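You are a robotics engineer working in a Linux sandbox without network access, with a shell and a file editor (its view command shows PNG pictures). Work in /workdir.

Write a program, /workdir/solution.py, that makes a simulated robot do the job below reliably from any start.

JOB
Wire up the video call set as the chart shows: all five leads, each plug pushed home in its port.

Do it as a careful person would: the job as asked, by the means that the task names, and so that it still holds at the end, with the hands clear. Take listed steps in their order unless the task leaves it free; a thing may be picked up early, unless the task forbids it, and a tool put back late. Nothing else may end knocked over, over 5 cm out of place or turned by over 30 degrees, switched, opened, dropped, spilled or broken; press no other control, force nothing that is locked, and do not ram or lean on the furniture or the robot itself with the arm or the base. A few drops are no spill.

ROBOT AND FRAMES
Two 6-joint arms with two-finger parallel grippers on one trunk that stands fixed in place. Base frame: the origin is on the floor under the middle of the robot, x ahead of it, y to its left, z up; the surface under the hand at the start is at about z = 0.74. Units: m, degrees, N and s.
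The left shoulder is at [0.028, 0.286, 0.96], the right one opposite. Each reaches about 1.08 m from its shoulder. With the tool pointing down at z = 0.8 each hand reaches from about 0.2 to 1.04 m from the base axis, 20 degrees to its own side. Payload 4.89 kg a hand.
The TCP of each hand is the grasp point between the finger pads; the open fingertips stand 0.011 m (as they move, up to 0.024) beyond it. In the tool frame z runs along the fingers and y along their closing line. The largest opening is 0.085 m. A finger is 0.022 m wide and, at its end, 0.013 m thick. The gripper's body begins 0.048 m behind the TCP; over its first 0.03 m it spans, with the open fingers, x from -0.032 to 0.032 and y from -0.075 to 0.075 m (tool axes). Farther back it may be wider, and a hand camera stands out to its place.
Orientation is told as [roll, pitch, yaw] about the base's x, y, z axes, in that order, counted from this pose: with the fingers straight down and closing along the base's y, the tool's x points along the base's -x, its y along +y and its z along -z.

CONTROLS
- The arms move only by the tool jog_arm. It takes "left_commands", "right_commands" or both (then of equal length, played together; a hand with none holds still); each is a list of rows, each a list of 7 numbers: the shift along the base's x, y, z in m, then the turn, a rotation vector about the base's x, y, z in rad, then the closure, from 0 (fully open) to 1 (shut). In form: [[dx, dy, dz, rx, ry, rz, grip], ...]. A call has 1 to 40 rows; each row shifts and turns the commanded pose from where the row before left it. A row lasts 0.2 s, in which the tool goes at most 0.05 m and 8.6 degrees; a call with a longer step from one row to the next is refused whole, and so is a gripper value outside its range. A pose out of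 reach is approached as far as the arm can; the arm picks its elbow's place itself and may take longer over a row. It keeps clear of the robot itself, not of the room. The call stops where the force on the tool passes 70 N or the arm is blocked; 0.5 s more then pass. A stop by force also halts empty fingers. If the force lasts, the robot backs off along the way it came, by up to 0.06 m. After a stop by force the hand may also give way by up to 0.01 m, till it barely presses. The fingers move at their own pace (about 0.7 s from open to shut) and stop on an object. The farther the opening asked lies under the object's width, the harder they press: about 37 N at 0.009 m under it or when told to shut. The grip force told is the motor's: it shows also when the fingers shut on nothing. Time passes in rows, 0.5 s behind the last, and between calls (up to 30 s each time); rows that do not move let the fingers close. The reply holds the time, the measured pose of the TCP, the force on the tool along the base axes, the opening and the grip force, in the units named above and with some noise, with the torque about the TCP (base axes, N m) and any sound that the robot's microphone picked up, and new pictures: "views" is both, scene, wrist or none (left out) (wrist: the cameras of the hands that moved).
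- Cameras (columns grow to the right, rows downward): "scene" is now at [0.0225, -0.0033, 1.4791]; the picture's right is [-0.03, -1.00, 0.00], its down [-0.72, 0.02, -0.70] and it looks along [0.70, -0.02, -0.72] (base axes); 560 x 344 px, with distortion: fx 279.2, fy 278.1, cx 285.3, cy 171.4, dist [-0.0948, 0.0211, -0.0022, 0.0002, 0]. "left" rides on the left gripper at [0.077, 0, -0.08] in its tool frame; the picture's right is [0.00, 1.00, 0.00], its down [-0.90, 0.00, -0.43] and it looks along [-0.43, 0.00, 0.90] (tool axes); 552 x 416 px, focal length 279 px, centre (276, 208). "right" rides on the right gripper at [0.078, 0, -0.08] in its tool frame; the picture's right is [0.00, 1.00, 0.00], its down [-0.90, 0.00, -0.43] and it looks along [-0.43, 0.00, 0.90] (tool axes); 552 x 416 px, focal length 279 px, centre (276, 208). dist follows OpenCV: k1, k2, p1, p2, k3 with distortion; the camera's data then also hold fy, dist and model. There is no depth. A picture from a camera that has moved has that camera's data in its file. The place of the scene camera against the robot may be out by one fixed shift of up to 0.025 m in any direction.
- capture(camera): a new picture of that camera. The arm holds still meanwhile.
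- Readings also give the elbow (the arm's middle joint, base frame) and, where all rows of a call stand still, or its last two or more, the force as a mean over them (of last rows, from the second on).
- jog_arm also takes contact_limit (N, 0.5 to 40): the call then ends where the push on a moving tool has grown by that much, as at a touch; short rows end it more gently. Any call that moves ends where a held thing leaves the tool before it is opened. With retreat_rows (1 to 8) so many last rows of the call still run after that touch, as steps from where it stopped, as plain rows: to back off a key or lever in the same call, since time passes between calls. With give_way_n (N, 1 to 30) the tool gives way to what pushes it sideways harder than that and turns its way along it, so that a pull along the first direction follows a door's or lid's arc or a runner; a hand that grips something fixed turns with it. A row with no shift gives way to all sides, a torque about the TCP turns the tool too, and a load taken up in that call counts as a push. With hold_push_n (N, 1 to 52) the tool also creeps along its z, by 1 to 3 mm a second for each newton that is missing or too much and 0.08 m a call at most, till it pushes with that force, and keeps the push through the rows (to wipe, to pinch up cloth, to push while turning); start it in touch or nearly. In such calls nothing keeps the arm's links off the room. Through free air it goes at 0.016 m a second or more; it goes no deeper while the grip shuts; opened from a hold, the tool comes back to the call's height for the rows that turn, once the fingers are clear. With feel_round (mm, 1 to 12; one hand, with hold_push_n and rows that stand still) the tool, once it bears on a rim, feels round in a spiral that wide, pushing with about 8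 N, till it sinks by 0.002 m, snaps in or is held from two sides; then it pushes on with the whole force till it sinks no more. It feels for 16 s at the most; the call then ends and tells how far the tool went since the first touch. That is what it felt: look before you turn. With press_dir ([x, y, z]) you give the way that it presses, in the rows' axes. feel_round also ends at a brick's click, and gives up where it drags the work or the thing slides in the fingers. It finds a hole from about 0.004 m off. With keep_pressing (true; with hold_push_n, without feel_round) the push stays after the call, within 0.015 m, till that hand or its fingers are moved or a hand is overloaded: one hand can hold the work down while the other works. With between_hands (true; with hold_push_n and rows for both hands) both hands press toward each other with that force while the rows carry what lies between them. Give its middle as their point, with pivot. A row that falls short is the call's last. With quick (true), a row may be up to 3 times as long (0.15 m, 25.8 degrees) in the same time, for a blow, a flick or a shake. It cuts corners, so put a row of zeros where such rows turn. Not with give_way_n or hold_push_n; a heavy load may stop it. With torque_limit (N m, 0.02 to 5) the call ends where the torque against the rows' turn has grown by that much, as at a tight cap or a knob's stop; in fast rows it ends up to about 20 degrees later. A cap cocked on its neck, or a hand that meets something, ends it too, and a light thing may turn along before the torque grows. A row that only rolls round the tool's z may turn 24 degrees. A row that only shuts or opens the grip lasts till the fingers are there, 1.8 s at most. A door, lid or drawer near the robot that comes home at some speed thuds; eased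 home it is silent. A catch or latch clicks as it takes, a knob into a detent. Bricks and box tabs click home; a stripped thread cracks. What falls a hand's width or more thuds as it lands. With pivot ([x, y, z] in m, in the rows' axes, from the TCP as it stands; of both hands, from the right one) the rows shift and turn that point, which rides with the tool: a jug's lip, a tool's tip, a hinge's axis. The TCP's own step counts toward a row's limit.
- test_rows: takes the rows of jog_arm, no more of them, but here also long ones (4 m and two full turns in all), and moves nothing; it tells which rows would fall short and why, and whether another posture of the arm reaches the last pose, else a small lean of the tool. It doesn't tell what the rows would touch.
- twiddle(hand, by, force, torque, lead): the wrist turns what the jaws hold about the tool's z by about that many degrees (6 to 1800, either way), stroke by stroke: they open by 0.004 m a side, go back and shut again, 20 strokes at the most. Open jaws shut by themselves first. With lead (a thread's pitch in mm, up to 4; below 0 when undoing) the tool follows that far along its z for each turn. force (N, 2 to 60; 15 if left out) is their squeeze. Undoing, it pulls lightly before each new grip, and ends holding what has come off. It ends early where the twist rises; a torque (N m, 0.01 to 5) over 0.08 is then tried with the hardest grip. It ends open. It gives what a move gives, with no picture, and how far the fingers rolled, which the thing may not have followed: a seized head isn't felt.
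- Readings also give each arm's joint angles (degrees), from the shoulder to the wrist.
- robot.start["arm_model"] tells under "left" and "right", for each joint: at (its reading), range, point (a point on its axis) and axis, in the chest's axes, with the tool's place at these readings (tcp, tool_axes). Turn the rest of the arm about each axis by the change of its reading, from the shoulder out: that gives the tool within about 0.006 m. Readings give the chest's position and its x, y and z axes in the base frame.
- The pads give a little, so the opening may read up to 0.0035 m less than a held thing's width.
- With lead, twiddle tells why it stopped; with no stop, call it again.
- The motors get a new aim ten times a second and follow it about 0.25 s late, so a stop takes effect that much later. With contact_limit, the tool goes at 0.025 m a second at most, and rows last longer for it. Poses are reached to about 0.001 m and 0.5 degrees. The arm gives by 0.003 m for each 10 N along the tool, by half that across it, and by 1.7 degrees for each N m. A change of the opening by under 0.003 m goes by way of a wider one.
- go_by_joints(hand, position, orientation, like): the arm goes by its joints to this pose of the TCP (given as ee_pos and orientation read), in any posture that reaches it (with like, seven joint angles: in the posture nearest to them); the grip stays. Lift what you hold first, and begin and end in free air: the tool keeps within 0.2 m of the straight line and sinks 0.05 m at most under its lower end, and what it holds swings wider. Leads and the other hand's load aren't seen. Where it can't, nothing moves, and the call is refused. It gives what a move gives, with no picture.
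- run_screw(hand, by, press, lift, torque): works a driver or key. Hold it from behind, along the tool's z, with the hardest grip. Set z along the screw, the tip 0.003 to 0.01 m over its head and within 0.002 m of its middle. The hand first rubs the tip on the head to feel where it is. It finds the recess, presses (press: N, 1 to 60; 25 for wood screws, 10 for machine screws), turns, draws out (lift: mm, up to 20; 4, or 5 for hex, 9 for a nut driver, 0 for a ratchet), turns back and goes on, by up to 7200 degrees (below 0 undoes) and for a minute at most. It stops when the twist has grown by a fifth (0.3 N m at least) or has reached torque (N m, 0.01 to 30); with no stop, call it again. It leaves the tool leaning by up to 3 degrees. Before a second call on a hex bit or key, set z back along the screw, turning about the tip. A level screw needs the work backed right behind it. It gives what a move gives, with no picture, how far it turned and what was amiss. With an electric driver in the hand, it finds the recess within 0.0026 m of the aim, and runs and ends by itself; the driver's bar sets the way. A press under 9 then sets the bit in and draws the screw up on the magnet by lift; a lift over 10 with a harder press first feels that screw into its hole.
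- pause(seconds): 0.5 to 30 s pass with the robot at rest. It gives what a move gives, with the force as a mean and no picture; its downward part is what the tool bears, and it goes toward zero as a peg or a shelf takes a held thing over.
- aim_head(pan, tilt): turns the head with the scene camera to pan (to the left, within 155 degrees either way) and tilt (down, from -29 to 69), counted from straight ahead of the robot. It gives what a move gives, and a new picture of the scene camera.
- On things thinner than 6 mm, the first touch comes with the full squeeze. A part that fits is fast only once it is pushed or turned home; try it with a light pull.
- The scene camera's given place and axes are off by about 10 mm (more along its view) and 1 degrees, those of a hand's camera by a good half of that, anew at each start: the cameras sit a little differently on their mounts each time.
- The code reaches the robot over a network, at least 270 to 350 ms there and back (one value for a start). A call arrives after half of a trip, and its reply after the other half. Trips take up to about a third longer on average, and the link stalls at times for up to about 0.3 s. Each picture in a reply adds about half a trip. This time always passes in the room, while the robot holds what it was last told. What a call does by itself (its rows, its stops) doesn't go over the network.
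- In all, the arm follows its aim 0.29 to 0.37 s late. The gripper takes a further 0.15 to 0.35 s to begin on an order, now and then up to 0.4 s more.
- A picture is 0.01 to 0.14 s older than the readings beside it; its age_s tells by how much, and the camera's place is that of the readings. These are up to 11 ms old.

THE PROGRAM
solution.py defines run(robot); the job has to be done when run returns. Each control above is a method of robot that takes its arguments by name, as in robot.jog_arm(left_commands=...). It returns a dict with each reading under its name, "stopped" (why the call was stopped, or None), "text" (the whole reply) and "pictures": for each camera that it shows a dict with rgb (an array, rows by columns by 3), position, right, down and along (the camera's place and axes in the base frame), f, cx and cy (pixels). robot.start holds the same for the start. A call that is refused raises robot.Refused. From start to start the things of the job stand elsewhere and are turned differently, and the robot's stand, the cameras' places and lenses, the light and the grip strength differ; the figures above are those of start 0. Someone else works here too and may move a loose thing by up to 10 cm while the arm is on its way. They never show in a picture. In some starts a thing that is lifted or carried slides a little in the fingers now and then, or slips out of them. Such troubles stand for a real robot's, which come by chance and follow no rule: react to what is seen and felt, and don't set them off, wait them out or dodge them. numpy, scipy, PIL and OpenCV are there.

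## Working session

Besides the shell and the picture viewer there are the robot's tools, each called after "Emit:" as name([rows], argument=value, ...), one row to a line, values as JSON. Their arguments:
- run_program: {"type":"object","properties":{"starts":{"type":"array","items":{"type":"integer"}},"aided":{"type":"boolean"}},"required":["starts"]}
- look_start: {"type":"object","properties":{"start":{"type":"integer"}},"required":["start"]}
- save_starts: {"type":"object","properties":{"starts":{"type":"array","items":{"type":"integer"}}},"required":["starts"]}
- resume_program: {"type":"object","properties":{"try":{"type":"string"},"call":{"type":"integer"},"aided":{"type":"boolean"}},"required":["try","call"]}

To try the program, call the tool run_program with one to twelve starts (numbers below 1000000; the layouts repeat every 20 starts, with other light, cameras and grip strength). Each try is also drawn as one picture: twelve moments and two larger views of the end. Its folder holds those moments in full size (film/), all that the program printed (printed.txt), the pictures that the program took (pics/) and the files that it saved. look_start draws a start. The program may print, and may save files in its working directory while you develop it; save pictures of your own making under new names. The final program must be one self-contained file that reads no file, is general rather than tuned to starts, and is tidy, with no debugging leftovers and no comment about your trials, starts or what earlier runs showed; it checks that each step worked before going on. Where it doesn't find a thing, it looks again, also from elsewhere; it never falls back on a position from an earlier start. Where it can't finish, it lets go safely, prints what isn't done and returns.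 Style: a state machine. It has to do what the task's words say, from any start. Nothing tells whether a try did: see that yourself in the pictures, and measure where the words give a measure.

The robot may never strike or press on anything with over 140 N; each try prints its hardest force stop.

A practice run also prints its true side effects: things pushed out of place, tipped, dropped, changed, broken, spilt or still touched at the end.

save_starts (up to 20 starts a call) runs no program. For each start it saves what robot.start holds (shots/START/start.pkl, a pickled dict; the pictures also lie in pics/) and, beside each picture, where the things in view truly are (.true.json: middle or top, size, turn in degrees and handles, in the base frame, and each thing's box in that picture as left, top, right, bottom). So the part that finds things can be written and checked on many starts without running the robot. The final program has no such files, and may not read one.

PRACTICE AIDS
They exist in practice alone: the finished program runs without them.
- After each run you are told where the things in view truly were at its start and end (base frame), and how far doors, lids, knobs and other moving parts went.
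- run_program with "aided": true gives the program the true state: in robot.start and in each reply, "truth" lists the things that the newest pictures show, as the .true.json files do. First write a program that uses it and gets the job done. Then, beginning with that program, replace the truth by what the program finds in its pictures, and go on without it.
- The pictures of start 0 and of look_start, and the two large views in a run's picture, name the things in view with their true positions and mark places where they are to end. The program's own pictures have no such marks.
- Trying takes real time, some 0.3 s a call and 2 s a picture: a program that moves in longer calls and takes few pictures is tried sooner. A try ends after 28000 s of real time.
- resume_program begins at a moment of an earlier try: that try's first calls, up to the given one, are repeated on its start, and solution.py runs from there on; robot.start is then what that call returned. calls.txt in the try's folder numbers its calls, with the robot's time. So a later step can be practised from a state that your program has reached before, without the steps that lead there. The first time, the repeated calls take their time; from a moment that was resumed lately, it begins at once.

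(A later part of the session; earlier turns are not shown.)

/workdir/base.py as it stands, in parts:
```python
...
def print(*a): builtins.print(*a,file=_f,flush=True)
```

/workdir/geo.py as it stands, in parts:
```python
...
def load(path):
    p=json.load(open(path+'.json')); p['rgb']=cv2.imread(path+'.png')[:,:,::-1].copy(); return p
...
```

```bash
cd /workdir && ls && cat src/a_head.py src/b_view.py src/c_row.py
```

```text
base.py
geo.py
lib.py
mont.py
obs0.pkl
obs11.pkl
obs8.pkl
pics
runs
shots
solution.py
src
start0
t2.py
t3.py
t4.py
t5.py
t_cal.py
up.py
v
"""Wires up the video call set: five leads, ten plugs, each pushed home in the port of its colour."""
import cv2
import numpy as np
from scipy import ndimage
from scipy.optimize import least_squares
from scipy.spatial.transform import Rotation

MM = 0.001
UP = np.array([0.0, 0.0, 1.0])
TOOL_DOWN = np.diag([-1.0, 1.0, -1.0])
TABLE_Z = 0.74

# The chart's ports from left to right: colour, and nominal place along the row of boxes.
PORTS = [("green", 0.326), ("red", 0.244), ("green", 0.160), ("red", 0.100), ("blue", 0.040),
         ("blue", -0.040), ("yellow", -0.100), ("white", -0.160), ("yellow", -0.240), ("white", -0.300)]
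PORT_HEIGHT = 0.030
STRIP_HEIGHT = 0.014
STRIP_SIZE = (0.028, 0.006)
HOLE_SIZE = {"green": (0.0040, 0.0040), "red": (0.0145, 0.0050), "blue": (0.0125, 0.0050),
             "yellow": (0.0122, 0.0085), "white": (0.0060, 0.0060)}
ROUND = ("green", "white")
RIM_WIDTH = 0.0011
WOOD = np.array([137.0, 107.0, 72.0], np.float32)


def turn(axis, degrees):
    return Rotation.from_euler(axis, degrees, degrees=True).as_matrix()


def tool_axes(yaw, tilt, roll=0.0):
    """Tool orientation with the fingers leaning forward by tilt, heading along yaw."""
    return turn("z", yaw) @ turn("x", roll) @ turn("y", -tilt) @ TOOL_DOWN


def ramp(value, low, high):
    return np.clip((value - low) / (high - low), 0.0, 1.0)


# ---------------------------------------------------------------- pictures

class Camera:
    """A hand camera: the error of its mount and the colour balance that makes the table's wood neutral."""

    def __init__(self):
        self.error = np.zeros(6)
        self.gain = None

    def balance(self, rgb):
        hsv = cv2.cvtColor(np.ascontiguousarray(rgb), cv2.COLOR_RGB2HSV)
        wood = (hsv[..., 0] > 7) & (hsv[..., 0] < 24) & (hsv[..., 1] > 75) & (hsv[..., 1] < 170) & (hsv[..., 2] > 60)
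        if self.gain is None and wood.mean() < 0.05:
            return rgb.astype(np.float32)
        if wood.mean() >= 0.05:
            self.gain = WOOD / np.median(rgb[wood], axis=0).astype(np.float32)
        return rgb.astype(np.float32) * self.gain


class View:
    """One picture of a hand camera, with its geometry."""

    def __init__(self, camera, picture):
        self.camera = camera
        self.rgb = camera.balance(picture["rgb"])
        self.told_position = np.array(picture["position"], float)
        axes = np.array([picture["right"], picture["down"], picture["along"]], float).T
        self.told_axes = Rotation.from_matrix(axes).as_matrix()
        self.focal = float(picture["f"])
        self.centre = np.array([picture["cx"], picture["cy"]], float) - 0.5
        self.maps = {}

    def pose(self, error=None):
        error = self.camera.error if error is None else error
        return (self.told_position + self.told_axes @ error[:3],
                self.told_axes @ cv2.Rodrigues(np.array(error[3:6]))[0])

    def project(self, points, error=None):
        position, axes = self.pose(error)
        local = (points - position) @ axes
        return local[..., :2] / np.maximum(local[..., 2:], 1e-3) * self.focal + self.centre

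    def inside(self, pixels, margin=2):
        height, width = self.rgb.shape[:2]
        return ((pixels[..., 0] > margin) & (pixels[..., 0] < width - 1 - margin)
                & (pixels[..., 1] > margin) & (pixels[..., 1] < height - 1 - margin))

    def sample(self, image, points):
        """The image's values at a grid of points of the room."""
        pixels = np.clip(self.project(points), -100, 2000).astype(np.float32)
        return cv2.remap(image, pixels[..., 0], pixels[..., 1], cv2.INTER_LINEAR)

    def colour(self, name):
        """How much each pixel looks like that lead's colour, from 0 to 1."""
        if name not in self.maps:
            r, g, b = cv2.split(cv2.GaussianBlur(self.rgb, (0, 0), 0.6))
            if name == "red":
                score = ramp((r - np.maximum(g, b)) / (r + 15), 0.33, 0.52)
            elif name == "green":
                score = ramp((g - np.maximum(r, b)) / (g + 15), 0.06, 0.28)
            elif name == "blue":
                score = ramp((b - r) / (b + 15), 0.15, 0.45) * ramp((b - g) / (b + 15), 0.05, 0.2)
            elif name == "yellow":
                score = ramp((g - b) / (g + 15), 0.42, 0.66) * ramp(g / (r + 1), 0.6, 0.7) * ramp(r / (g + 1), 0.9, 1.05)
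            else:
                score = ramp(b / (r + 1), 0.64, 0.78) * ramp(b, 65, 95) * ramp(r / (b + 1), 0.8, 0.95)
            self.maps[name] = score.astype(np.float32)
        return self.maps[name]


# ---------------------------------------------------------------- the row of boxes

class Row:
    """The boxes' front plane and the ports in it. Its frame: x into the boxes, y to the left, z up."""

    def __init__(self, x, y, yaw):
        self.values = np.r_[x, y, yaw, TABLE_Z, np.zeros(len(PORTS))]

    @property
    def yaw(self):
        return self.values[2]

    @property
    def table(self):
        return self.values[3]

    @property
    def axes(self):
        return turn("z", self.yaw)

    def to_base(self, points):
        return np.asarray(points, float) @ self.axes.T + [self.values[0], self.values[1], self.table]

    def from_base(self, points):
        return (np.asarray(points, float) - [self.values[0], self.values[1], self.table]) @ self.axes

    def places(self):
        return np.array([place for _, place in PORTS]) + self.values[4:]

    def port(self, index):
        return self.to_base([0.0, self.places()[index], PORT_HEIGHT])

    def face_grid(self, index, height, half_width, half_height, step):
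        across = np.arange(-round(half_width / step), round(half_width / step) + 1) * step
        upward = np.arange(-round(half_height / step), round(half_height / step) + 1) * step
        y, z = np.meshgrid(across, upward)
        return y, z, self.to_base(np.stack([0 * y, y + self.places()[index], z + height], -1))


def find_row(views):
    """Finds the line of coloured strips that matches the chart; returns the row and the number of strips seen."""
    step = 3 * MM
    xs, ys = np.arange(0.35, 1.15, step), np.arange(-0.8, 0.8, step)
    x, y = np.meshgrid(xs, ys, indexing="ij")
    grid = np.stack([x, y, np.full_like(x, TABLE_Z + STRIP_HEIGHT)], -1)
    maps = {}
    for name in ("green", "red", "blue", "yellow"):
        seen = [cv2.blur(view.sample(view.colour(name), grid), (7, 1)) for view in views]
        peaks = ndimage.maximum_filter(np.minimum(np.max(seen, axis=0) * 2, 1.0), (7, 5))
        maps[name] = cv2.GaussianBlur(peaks, (0, 0), 1.5)
    best = (-1.0, None)
    for yaw in np.arange(-24, 25, 1.5):
        total = 0
        for name, place in PORTS:
            if name in maps:
                shift = np.array([-np.sin(np.radians(yaw)), np.cos(np.radians(yaw))]) * place / step
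                total = total + cv2.warpAffine(maps[name], np.float32([[1, 0, -shift[1]], [0, 1, -shift[0]]]), x.shape[::-1])
        i, j = np.unravel_index(np.argmax(total), total.shape)
        if total[i, j] > best[0]:
            best = (float(total[i, j]), Row(xs[i], ys[j], yaw))
    return best[1], best[0]


def soft_shape(y, z, size, blur, is_round=False):
    """A blurred rectangle or disc."""
    if is_round:
        return ramp(size[0] / 2 - np.hypot(y, z), -blur, blur)
    return ramp(size[0] / 2 - abs(y), -blur, blur) * ramp(size[1] / 2 - abs(z), -blur, blur)


def peak(score):
    """Place (row, column) of the highest score to a fraction of a cell, or None if it is on the border."""
    i, j = np.unravel_index(np.argmax(score), score.shape)
    if not (0 < i < score.shape[0] - 1 and 0 < j < score.shape[1] - 1):
        return None
    shift = [0.5 * (a - c) / min(a - 2 * b + c, -1e-9) for a, b, c in (score[i - 1:i + 2, j], score[i, j - 1:j + 2])]
    return np.array([i, j]) + shift


def find_mark(view, row, index, is_hole, reach):
    """The pixel of a port's hole or of its coloured strip, sought within reach of where it is expected."""
    name = PORTS[index][0]
    size = HOLE_SIZE[name] if is_hole else STRIP_SIZE
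    height = PORT_HEIGHT if is_hole else STRIP_HEIGHT
    rough = reach > 5 * MM
    step = (0.6 if rough else 0.25) * MM
    half = np.array(size) / 2 + 2.6 * MM
    y, z, middle = row.face_grid(index, height, half[0], half[1], step)
    if not view.inside(view.project(middle)).all():
        return None
    pixel = np.linalg.norm(middle[0, 0] - view.pose()[0]) / view.focal
    inner = soft_shape(y, z, size, pixel, is_hole and name in ROUND)
    _, _, grid = row.face_grid(index, height, half[0] + reach, half[1] + reach, step)
    if rough:
        image = view.sample(view.colour(name), grid)
        score = 1 - cv2.matchTemplate(image, inner.astype(np.float32), cv2.TM_SQDIFF) / inner.sum()
        needed = 0.3
    else:
        shapes = [inner]
        if is_hole:
            shapes.append(soft_shape(y, z, np.array(size) + 2 * RIM_WIDTH, pixel, name in ROUND))
        basis = np.linalg.qr(np.stack([np.ones_like(y), y, z] + shapes, -1).reshape(y.size, -1))[0]
        basis = basis.T.reshape(-1, *y.shape).astype(np.float32)
        explained, spread = 0, 1e-3
        for image in cv2.split(view.sample(view.rgb, grid)):
            image = image - image.mean()
            parts = [cv2.matchTemplate(image, part, cv2.TM_CCORR) ** 2 for part in basis]
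            explained = explained + sum(parts[3:])
            spread = spread + cv2.matchTemplate(image * image, np.ones(y.shape, np.float32), cv2.TM_CCORR) - sum(parts[:3])
        score = explained / (spread + 6.0 * y.size)
        needed = 0.62 if is_hole else 0.8
    place = peak(score)
    if place is None or score.max() < needed:
        return None
    up, across = (place - (np.array(score.shape) - 1) / 2) * step
    return view.project(row.to_base([0.0, row.places()[index] + across, height + up]))


def adjust(row, views, reach):
    """Fits the row and the cameras' mount errors to the marks in the views; returns the marks that agree."""
    rough = reach > 5 * MM
    cameras = list(dict.fromkeys(view.camera for view in views))
    sightings = []
    for view in views:
        marks = [(index, is_hole, find_mark(view, row, index, is_hole, reach))
                 for index in range(len(PORTS)) for is_hole in ((False,) if rough else (False, True))
                 if not (rough and PORTS[index][0] == "white")]
        marks = [mark for mark in marks if mark[2] is not None]
        if marks:
            sightings.append((view, *map(np.array, zip(*marks))))
    if not sightings:
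        return []
    count = len(row.values)
    prior = np.r_[row.values[:3], TABLE_Z, np.zeros(len(PORTS) + 6 * len(cameras))]
    spread = np.r_[0.05, 0.05, 5.0, 3 * MM, np.full(len(PORTS), 1.5 * MM),
                   np.tile([6 * MM] * 3 + [0.012] * 3, len(cameras))]
    noise = 1.0 if rough else 0.25

    def misses(values):
        row.values = values[:count]
        places = row.places()
        for view, index, is_hole, pixels in sightings:
            points = row.to_base(np.c_[0.0 * index, places[index], np.where(is_hole, PORT_HEIGHT, STRIP_HEIGHT)])
            at = count + 6 * cameras.index(view.camera)
            yield view.project(points, values[at:at + 6]) - pixels

    def residuals(values):
        return np.r_[np.concatenate(list(misses(values))).ravel() / noise, (values - prior) / spread]

    values = np.r_[row.values, np.concatenate([camera.error for camera in cameras])]
    for loss in ("soft_l1", "cauchy"):
        values = least_squares(residuals, values, x_scale=spread, loss=loss, f_scale=2.0, max_nfev=25).x
    for number, camera in enumerate(cameras):
        camera.error = values[count + 6 * number:count + 6 * number + 6]
    return [(view, int(i), bool(h), miss)
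            for (view, index, is_hole, _), part in zip(sightings, list(misses(values)))
            for i, h, miss in zip(index, is_hole, part) if np.linalg.norm(miss) < 4 * noise]
```

```bash
cd /workdir && cat base.py && cat mont.py && cat t_cal.py && ls runs && ls runs/004_start0 runs/004_start0/pics | head -60
```

```text
import numpy as np, cv2, pickle
from scipy.spatial.transform import Rotation as Rot
R0=np.array([[-1,0,0],[0,1,0],[0,0,-1.]])
def ori(yaw=0,tilt=0,roll=0):
    return Rot.from_euler('xyz',[roll,-tilt,yaw],degrees=True).as_matrix()@R0
LOG=[]
class H:
    def __init__(s,robot,name):
        s.r=robot; s.n=name; s.g=0.0; s.upd(robot.start); s.cp=s.p.copy(); s.cR=s.R.copy()
    def upd(s,rep):
        s.rep=rep; LOG.append(rep)
        if s.n+'_ee_pos' not in rep: return rep
        s.p=np.array(rep[s.n+'_ee_pos']); s.R=Rot.from_euler('xyz',rep[s.n+'_orientation'],degrees=True).as_matrix()@R0
        s.F=np.array(rep[s.n+'_contact_force']); s.w=rep[s.n+'_gripper_width']
        return rep
    def jog(s,rows,**k):
        rep=s.upd(s.r.jog_arm(**{s.n+'_commands':[[float(v) for v in r] for r in rows]},**k))
        if rep['stopped'] or 'hold_push_n' in k: s.cp=s.p.copy(); s.cR=s.R.copy()
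        return rep
    def rows(s,p,R=None,g=None,step=0.04,hold=0,n=None):
        if g is not None: s.g=g
        R=s.cR if R is None else R
        d=np.array(p)-s.cp; w=Rot.from_matrix(R@s.cR.T).as_rotvec()
        n=n or int(max(1,np.ceil(np.linalg.norm(d)/step),np.ceil(np.linalg.norm(w)/0.13)))
        s.cp=np.array(p,float); s.cR=R
        return [[*(d/n),*(w/n),s.g]]*n+[[0,0,0,0,0,0,s.g]]*hold
    def go(s,p,R=None,g=None,step=0.04,hold=0,**k):
        return s.jog(s.rows(p,R,g,step,hold),**k)
    def say(s,m=''):
        r=s.rep;n=s.n
        print(m,'t=%.1f'%r['t'],n,r[n+'_ee_pos'],r[n+'_orientation'],'err',np.round((s.p-s.cp)*1000,1),'F',r.get(n+'_mean force',r[n+'_contact_force']),'T',r[n+'_ft_torque'],'w',s.w,r[n+'_finger_force'],r['stopped'],[l for l in r['text'].split('\n') if not l.startswith(('left','right','chest','t:','head'))])
def both(robot,L,Rr,pl,Rl,pr,Rr_,g=None,n=10,hold=2,**k):
    a=L.rows(pl,Rl,g,n=n,hold=hold); b=Rr.rows(pr,Rr_,g,n=n,hold=hold)
    f=lambda rows:[[float(v) for v in r] for r in rows]
    rep=robot.jog_arm(left_commands=f(a),right_commands=f(b),**k); L.upd(rep); Rr.upd(rep); LOG.pop(); return rep
import builtins
_f=open('dbg.txt','w')
def print(*a): builtins.print(*a,file=_f,flush=True)
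import sys,cv2,numpy as np
# mont.py out cols scale [x0 y0 x1 y1|-] files...   (wrist pictures are shown turned by 180)
a=sys.argv; out=a[1]; cols=int(a[2]); s=float(a[3])
if a[4]=='-': crop=None; fs=a[5:]
else: crop=list(map(int,a[4:8])); fs=a[8:]
ims=[]
for f in fs:
    im=cv2.imread(f)
    if crop: im=im[crop[1]:crop[3],crop[0]:crop[2]]
    if 'left' in f or 'right' in f: im=im[::-1,::-1]
    im=(255*(im/255.)**0.75).astype(np.uint8)
    im=cv2.resize(im,None,fx=s,fy=s,interpolation=cv2.INTER_CUBIC)
    cv2.putText(im,f.split('/')[-1][:-4],(5,18),0,0.6,(0,255,255),1)
    ims.append(im)
h=max(i.shape[0] for i in ims); w=max(i.shape[1] for i in ims)
ims=[cv2.copyMakeBorder(i,0,h-i.shape[0],0,w-i.shape[1],0) for i in ims]
while len(ims)%cols: ims.append(ims[0]*0)
cv2.imwrite(out,np.vstack([np.hstack(ims[i:i+cols]) for i in range(0,len(ims),cols)]))
from lib import *
import pickle,time,sys
np.set_printoptions(precision=2,suppress=True,linewidth=200)
def cal(s,run='004',verbose=True):
    log=[r for r in pickle.load(open(f'runs/{run}_start{s}/log.pkl','rb'))[2:]]
    cams={'left':Camera(),'right':Camera()}
    vs=[View(cams[c],r['pictures'][c]) for r in log for c in cams]
    row,n=find_row(vs[:2]); adjust(row,vs[:2],0.025)
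    for reach in (0.022,0.008,0.004,0.002):
        t=time.time(); g=adjust(row,vs,reach)
        if verbose: print(s,reach,row.values[:4]*[1000,1000,1,1000],len(g),np.std([x[3] for x in g],axis=0),round(time.time()-t,2))
    return log,cams,vs,row,g
if __name__=='__main__':
  for s in (0,11,8):
    log,cams,vs,row,g=cal(s)
    print(row.places()*1000); 
    for c in cams: print(c,cams[c].error[:3]*1000,np.degrees(cams[c].error[3:]))
    # free fit
    def res(v):
        out=[]
        for view,i,h,miss in g:
            P=row.to_base([0,row.places()[i],PORT_HEIGHT if h else STRIP_HEIGHT]); px=view.project(P)-miss
            k=0 if view.camera is cams['left'] else 1
            Q=P+[v[12+i] + (0 if h else v[45]),v[22+i],v[32+i] if h else v[42]]
            q=(view.project(Q,view.camera.error+v[6*k:6*k+6])-view.centre)*(1+v[43+k])+view.centre+v[46:48]*0
            out.append(q-px)
        return np.r_[np.ravel(out),v*[1]*0.1]
    r=least_squares(res,np.zeros(48),x_scale=1e-3); v=r.x
    print(' free rms',np.std(r.fun[:-48]),'cam',v[:3]*1000,np.degrees(v[3:6]),v[6:9]*1000,np.degrees(v[9:12]),'f%',v[43:45]*100,'strip proud',v[45]*1000)
    P=np.array([row.port(i) for i in range(10)])
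    print(' x',(P[:,0]+v[12:22])*1000);print(' y',(P[:,1]+v[22:32])*1000);print(' z',(P[:,2]+v[32:42])*1000,(row.table+STRIP_HEIGHT+v[42])*1000)
    print(' n',[(sum(1 for x in g if x[1]==i and x[2]),sum(1 for x in g if x[1]==i and not x[2])) for i in range(10)])
    e=r.fun[:-48].reshape(-1,2)
    print(' per view',[np.round(e[[x[0] is vw for x in g]].mean(0),1).tolist() for vw in vs if any(x[0] is vw for x in g)])
002_start0
003_start0
003_start11
003_start12
003_start16
003_start17
003_start18
003_start2
003_start3
003_start6
003_start8
004_start0
004_start11
004_start8
005_start0
006_start0
007_start0
008_start0
009_start0
010_start0
runs/004_start0:
calls.txt
film
film.png
log.pkl
pics
printed.txt
solution.py

runs/004_start0/pics:
000_left.json
000_left.png
000_right.json
000_right.png
000_scene.json
000_scene.png
001_left.json
001_left.png
001_right.json
001_right.png
002_left.json
002_left.png
002_right.json
002_right.png
004_left.json
004_left.png
004_right.json
004_right.png
005_left.json
005_left.png
005_right.json
005_right.png
007_left.json
007_left.png
007_right.json
007_right.png
008_left.json
008_left.png
008_right.json
008_right.png
010_left.json
010_left.png
010_right.json
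010_right.png
011_left.json
011_left.png
011_right.json
011_right.png
```

View /workdir/start0/pics/000_scene.png

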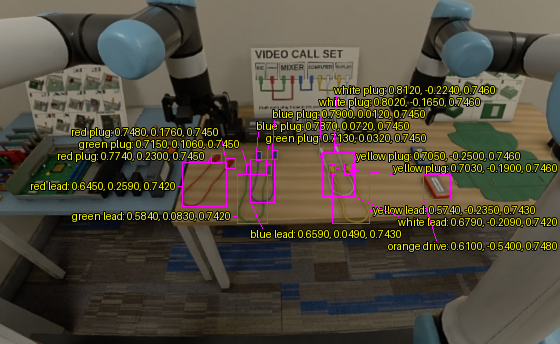

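```bash
cd /workdir && sed -n '/^def run/,$p' runs/004_start0/solution.py; sed -n '/^def run/,$p' runs/008_start0/solution.py; ls runs/008_start0/pics; cat shots/0/pics/*scene.true.json | head -c 3000; python3 mont.py v/a.png 3 1 - runs/004_start0/pics/00[2457]_left.png runs/004_start0/pics/01[01]_left.png
```

```text
def run(robot):
    L=H(robot,'left'); Rr=H(robot,'right'); cams={'left':Camera(),'right':Camera()}
    rep=both(robot,L,Rr,[0.55,0.18,1.0],ori(0,22),[0.55,-0.22,1.0],ori(0,22),g=1,views='wrist')
    vs=[View(cams[c],rep['pictures'][c]) for c in cams]
    row,n=find_row(vs); adjust(row,vs,0.025)
    for yaw,tilt,back,up,side in [(0,5,0.10,0.12,0),(30,20,0.11,0.10,-0.03),(0,20,0.08,0.06,0),(-30,20,0.11,0.10,0.03),(0,40,0.08,0.10,0.03),(0,20,0.08,0.06,0.07),(0,20,0.08,0.06,-0.07)]:
        pl=row.to_base([-back,0.17+side,up]); pr=row.to_base([-back,-0.175+side,up]); R=tool_axes(row.yaw+yaw,tilt)
        rep=both(robot,L,Rr,pl,R,pr,R,g=0,views='wrist'); L.say(); Rr.say()
    pickle.dump(LOG,open('log.pkl','wb'))
def run(robot):
    L=H(robot,'left'); G=lambda w:1-w/0.085
    tilt=15
    def tcp(tip,yaw): return np.array(tip)-tool_axes(yaw,tilt)[:,2]*0.0235
    c=np.array([0.748,0.176,0.74]); yaw=-26; a=turn('z',yaw)[:,0]
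    tip=c-a*0.0015+UP*0.00285
    L.go(tcp(tip+UP*0.05,yaw),tool_axes(yaw,tilt),g=G(0.034),hold=2); L.say('above')
    for k in range(3):
        L.go(tcp(tip+UP*0.0008,yaw),step=0.01,hold=1); 
        L.go(L.cp,g=1,hold=3); L.say('shut')
        L.go(L.cp+UP*0.03,hold=2); L.say('lift')
        if L.w>0.01: break
        L.go(L.cp,g=G(0.034),hold=2); 
    port=np.array([0.8635,0.0312,0.77])
    off=np.array([-0.017,0,-0.00525+0.00285+0.0008])
    home=tcp(port+off,0)
    L.go(home+[-0.03,0,0.01],tool_axes(0,tilt),step=0.02,hold=2,views='wrist'); L.say('near')
    L.go(home+[-0.013,0,0],hold=2,views='wrist'); L.say('pre'); print('home',home)
    for k in range(10):
        L.go(home+[-0.011+0.002*k,0,0],hold=2,step=0.001); L.say('in %d'%k)
        if L.F[0]<-16: break
    L.go(L.cp,hold=2,views='wrist'); L.say('end')
    for k in range(10):
        L.go(L.cp+[-0.002,0,0],hold=2,step=0.001); L.say('out %d'%k)
    L.go(home+[-0.013,0,0],hold=2,views='wrist'); L.say('pre')
    pickle.dump(LOG,open('log.pkl','wb'))
000_left.json
000_left.png
000_right.json
000_right.png
000_scene.json
000_scene.png
006_left.json
006_left.png
008_left.json
008_left.png
017_left.json
017_left.png
032_left.json
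032_left.png
{"time_s": 0.0, "things": [{"name": "green lead", "centre": [0.584, 0.083, 0.742], "corners": [[0.501, 0.067, 0.742], [0.69, 0.038, 0.746], [0.691, 0.107, 0.745], [0.515, 0.122, 0.742]], "top_z": 0.746, "box": [237, 174, 267, 223]}, {"name": "green plug", "centre": [0.715, 0.106, 0.745], "size": [0.011, 0.011, 0.052], "yaw": -93.0, "tilt": 90, "foot_top_z": [0.74, 0.751], "box": [246, 164, 250, 174]}, {"name": "green plug", "centre": [0.713, 0.032, 0.745], "size": [0.011, 0.011, 0.052], "yaw": -103.0, "tilt": 90, "foot_top_z": [0.74, 0.751], "box": [266, 164, 271, 175]}, {"name": "red lead", "centre": [0.645, 0.259, 0.742], "corners": [[0.561, 0.269, 0.742], [0.727, 0.186, 0.745], [0.754, 0.24, 0.745], [0.587, 0.316, 0.742]], "top_z": 0.745, "box": [182, 162, 226, 206]}, {"name": "red plug", "centre": [0.774, 0.23, 0.745], "size": [0.02, 0.011, 0.049], "yaw": -116.0, "tilt": 90, "foot_top_z": [0.74, 0.751], "box": [211, 153, 221, 163]}, {"name": "red plug", "centre": [0.748, 0.176, 0.745], "size": [0.02, 0.011, 0.049], "yaw": -116.0, "tilt": 90, "foot_top_z": [0.74, 0.751], "box": [225, 158, 235, 168]}, {"name": "blue lead", "centre": [0.659, 0.049, 0.743], "corners": [[0.574, 0.034, 0.746], [0.768, 0.014, 0.745], [0.765, 0.071, 0.745], [0.58, 0.082, 0.744]], "top_z": 0.746, "box": [250, 159, 274, 202]}, {"name": "blue plug", "centre": [0.787, 0.072, 0.745], "size": [0.017, 0.01, 0.047], "yaw": -89.0, "tilt": 90, "foot_top_z": [0.74, 0.749], "box": [256, 151, 261, 160]}, {"name": "blue plug", "centre": [0.79, 0.012, 0.745], "size": [0.017, 0.01, 0.047], "yaw": -95.0, "tilt": 90, "foot_top_z": [0.74, 0.749], "box": [272, 150, 277, 159]}, {"name": "yellow lead", "centre": [0.574, -0.235, 0.743], "corners": [[0.491, -0.212, 0.742], [0.495, -0.267, 0.742], [0.683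, -0.255, 0.746], [0.681, -0.192, 0.746]], "top_z": 0.746, "box": [332, 173, 369, 223]}, {"name": "yellow plug", "centre": [0.703, -0.19, 0.746], "size": [0.015, 0.013, 0.049], "yaw": -84.0, "tilt": 90, "foot_top_z": [0.74, 0.753], "box": [329, 164, 335, 174]}, {"name": "yellow plug", "centre": [0.705, -0.25, 0.746], "size": [0.015, 0.013, 0.049], "yaw": -78.0, "tilt": 90, "foot_top_z": [0.74, 0.753], "box": [344, 163, 352, 174]}, {"name": "white lead", "centre": [0.679, -0.209, 0.742], "corners": [[0.601, -0.189, 0.742], [0.604, -0.244, 0.742], [0.791, -0.227, 0.746], [0.78, -0.167, 0.746]], "top_z": 0.746, "box": [322, 152, 354, 196]}, {"name": "white plug", "centre": [0.802, -0.165, 0.746], "size": [0.012, 0.012, 0.048], "yaw": -84.0, "tilt": 90, "foot_top_z": [0.74, 0.752], "box": [319, 147, 323, 156]}, {"name": "white plug", "centre": [0.812, -0.224, 0.746], "size": [0.012, 0.012, 0.048], "yaw": -83.0, "tilt": 90, "foot_top_z": [0.74, 0.752], "box": [334, 144, 339, 153]}, {"name": "orange drive", "centre": [0.61, -0.54, 0.748], "size": [0.056, 0.1, 0.017], "yaw": -87.0, "tilt": 0, "foot_top_z": [0.74, 0.757], "box": [423, 174, 450, 199]}]}
```

View /workdir/v/a.png

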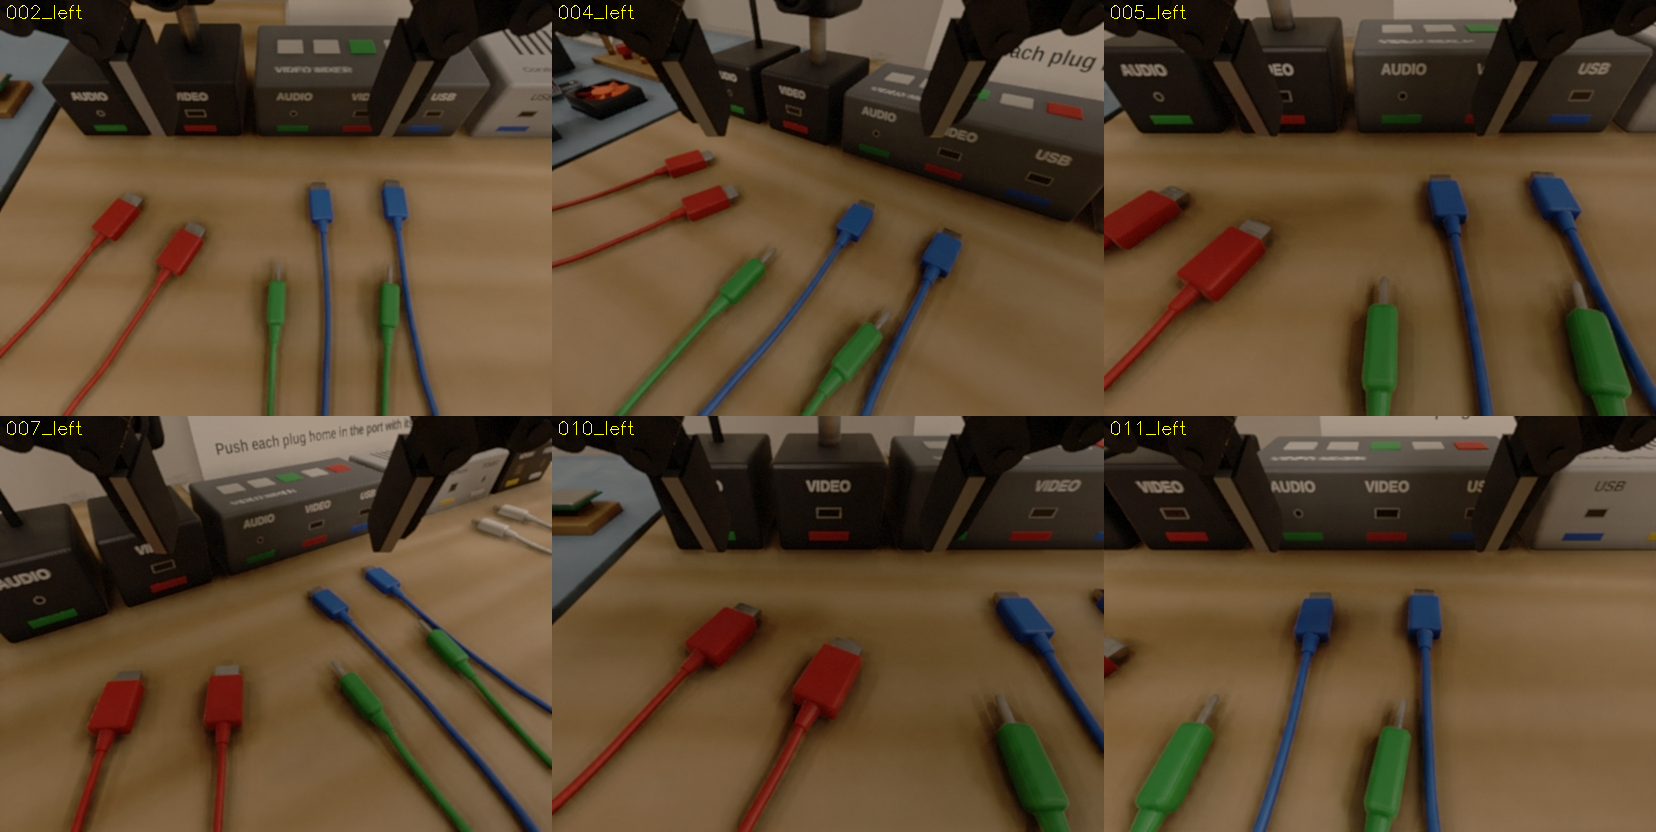

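```bash
cd /workdir && python3 mont.py v/a.png 2 1.5 - runs/008_start0/pics/0{06,08,17,32}_left.png; cat runs/008_start0/calls.txt | head -12; python3 - <<'E'
import pickle
s=pickle.load(open('shots/0/start.pkl','rb'))
print(s.keys()); print(s['arm_model']['left']); print({k:v for k,v in s['pictures']['left'].items() if k!='rgb'})
E
```

```text
1 2.9 s jog_arm
2 5.2 s jog_arm
3 7.7 s jog_arm
4 9.4 s jog_arm
5 12.7 s jog_arm
6 14.6 s jog_arm
7 16.9 s jog_arm
8 19.0 s jog_arm
9 21.1 s jog_arm
10 23.2 s jog_arm
11 25.3 s jog_arm
12 27.4 s jog_arm
dict_keys(['stopped', 'text', 't', 'left_ee_pos', 'left_orientation', 'left_contact_force', 'left_ft_torque', 'left_gripper_width', 'left_finger_force', 'left_joint angles', 'left_elbow', 'right_ee_pos', 'right_orientation', 'right_contact_force', 'right_ft_torque', 'right_gripper_width', 'right_finger_force', 'right_joint angles', 'right_elbow', 'chest position', 'chest axes', 'head pan, tilt', 'pictures'])Traceback (most recent call last):
  File "<stdin>", line 3, in <module>
KeyError: 'arm_model'
```

View /workdir/v/a.png

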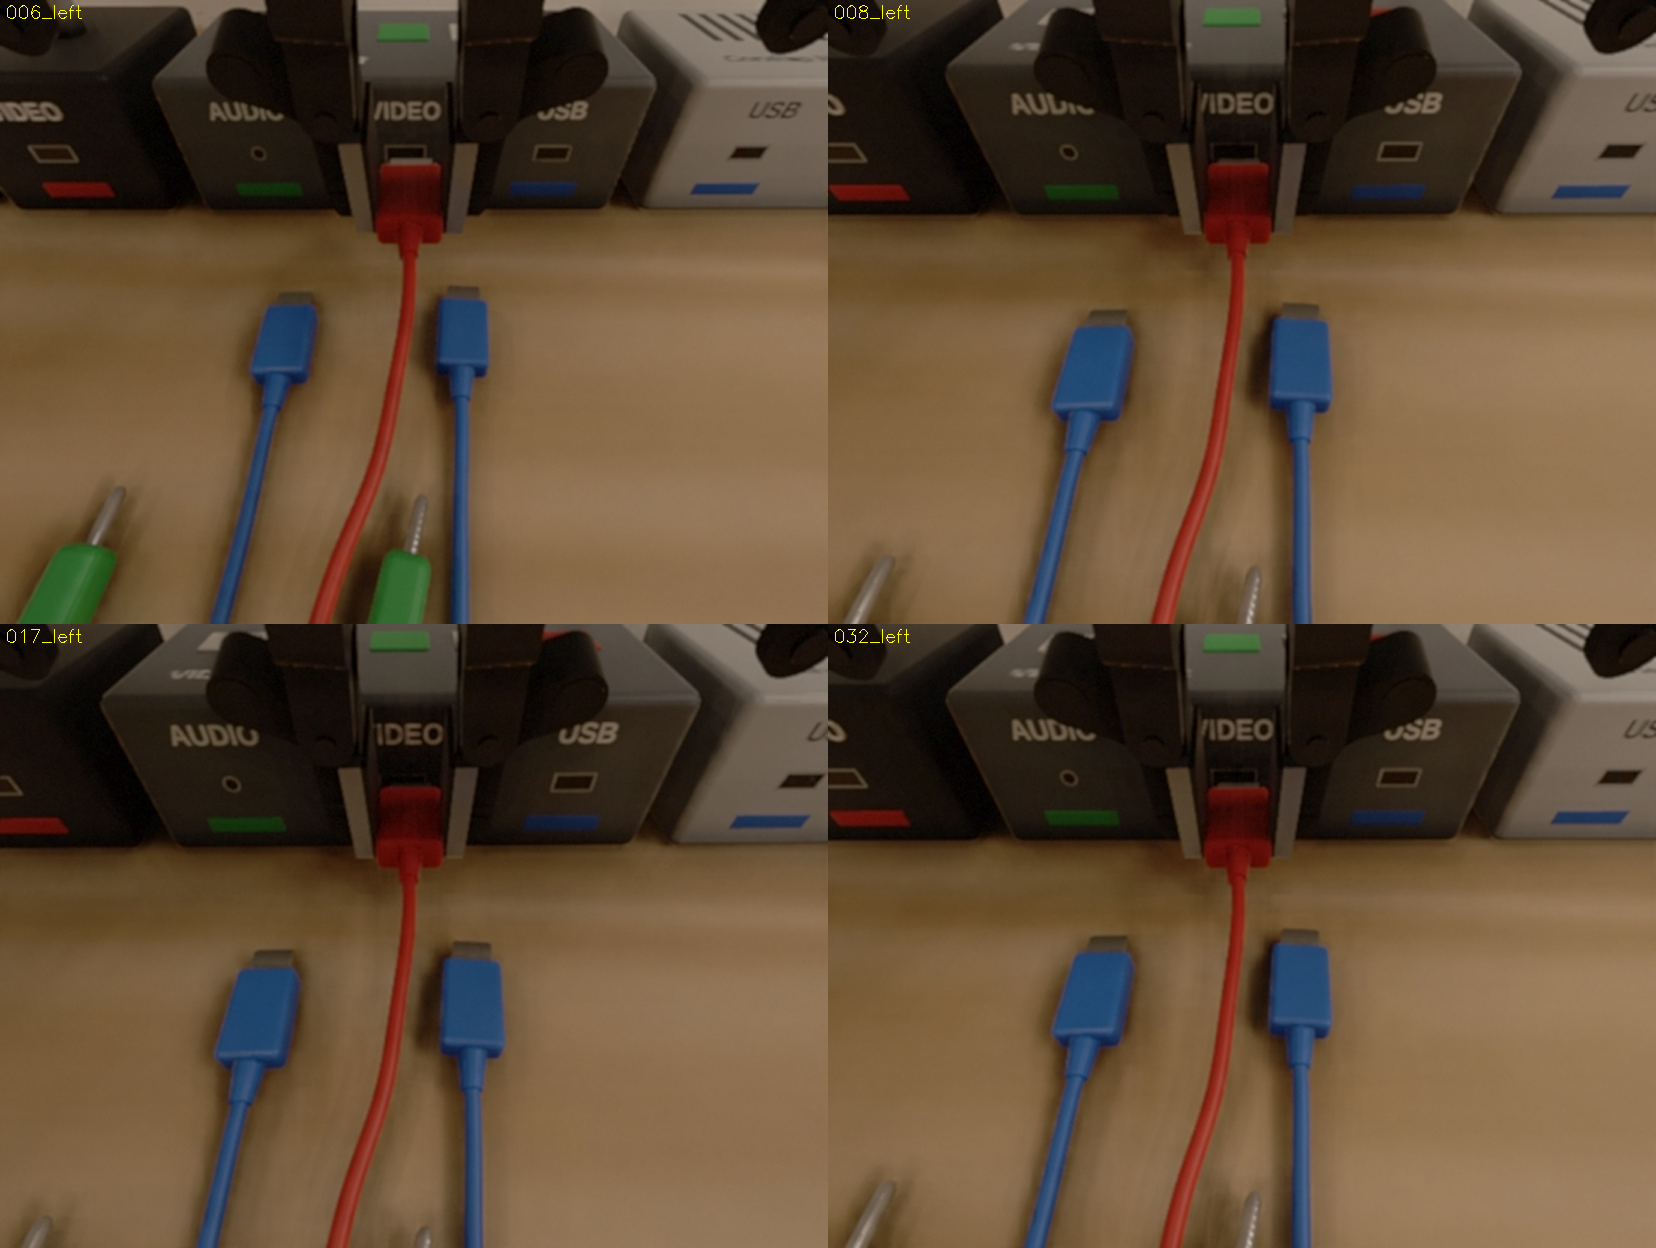

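```bash
cd /workdir && python3 mont.py v/a.png 2 2 80 250 470 416 shots/{0,1,2,3}/pics/000_left.png runs/003_start{0,2,3,6}/pics/001_left.png
```

```text
(no output)
```

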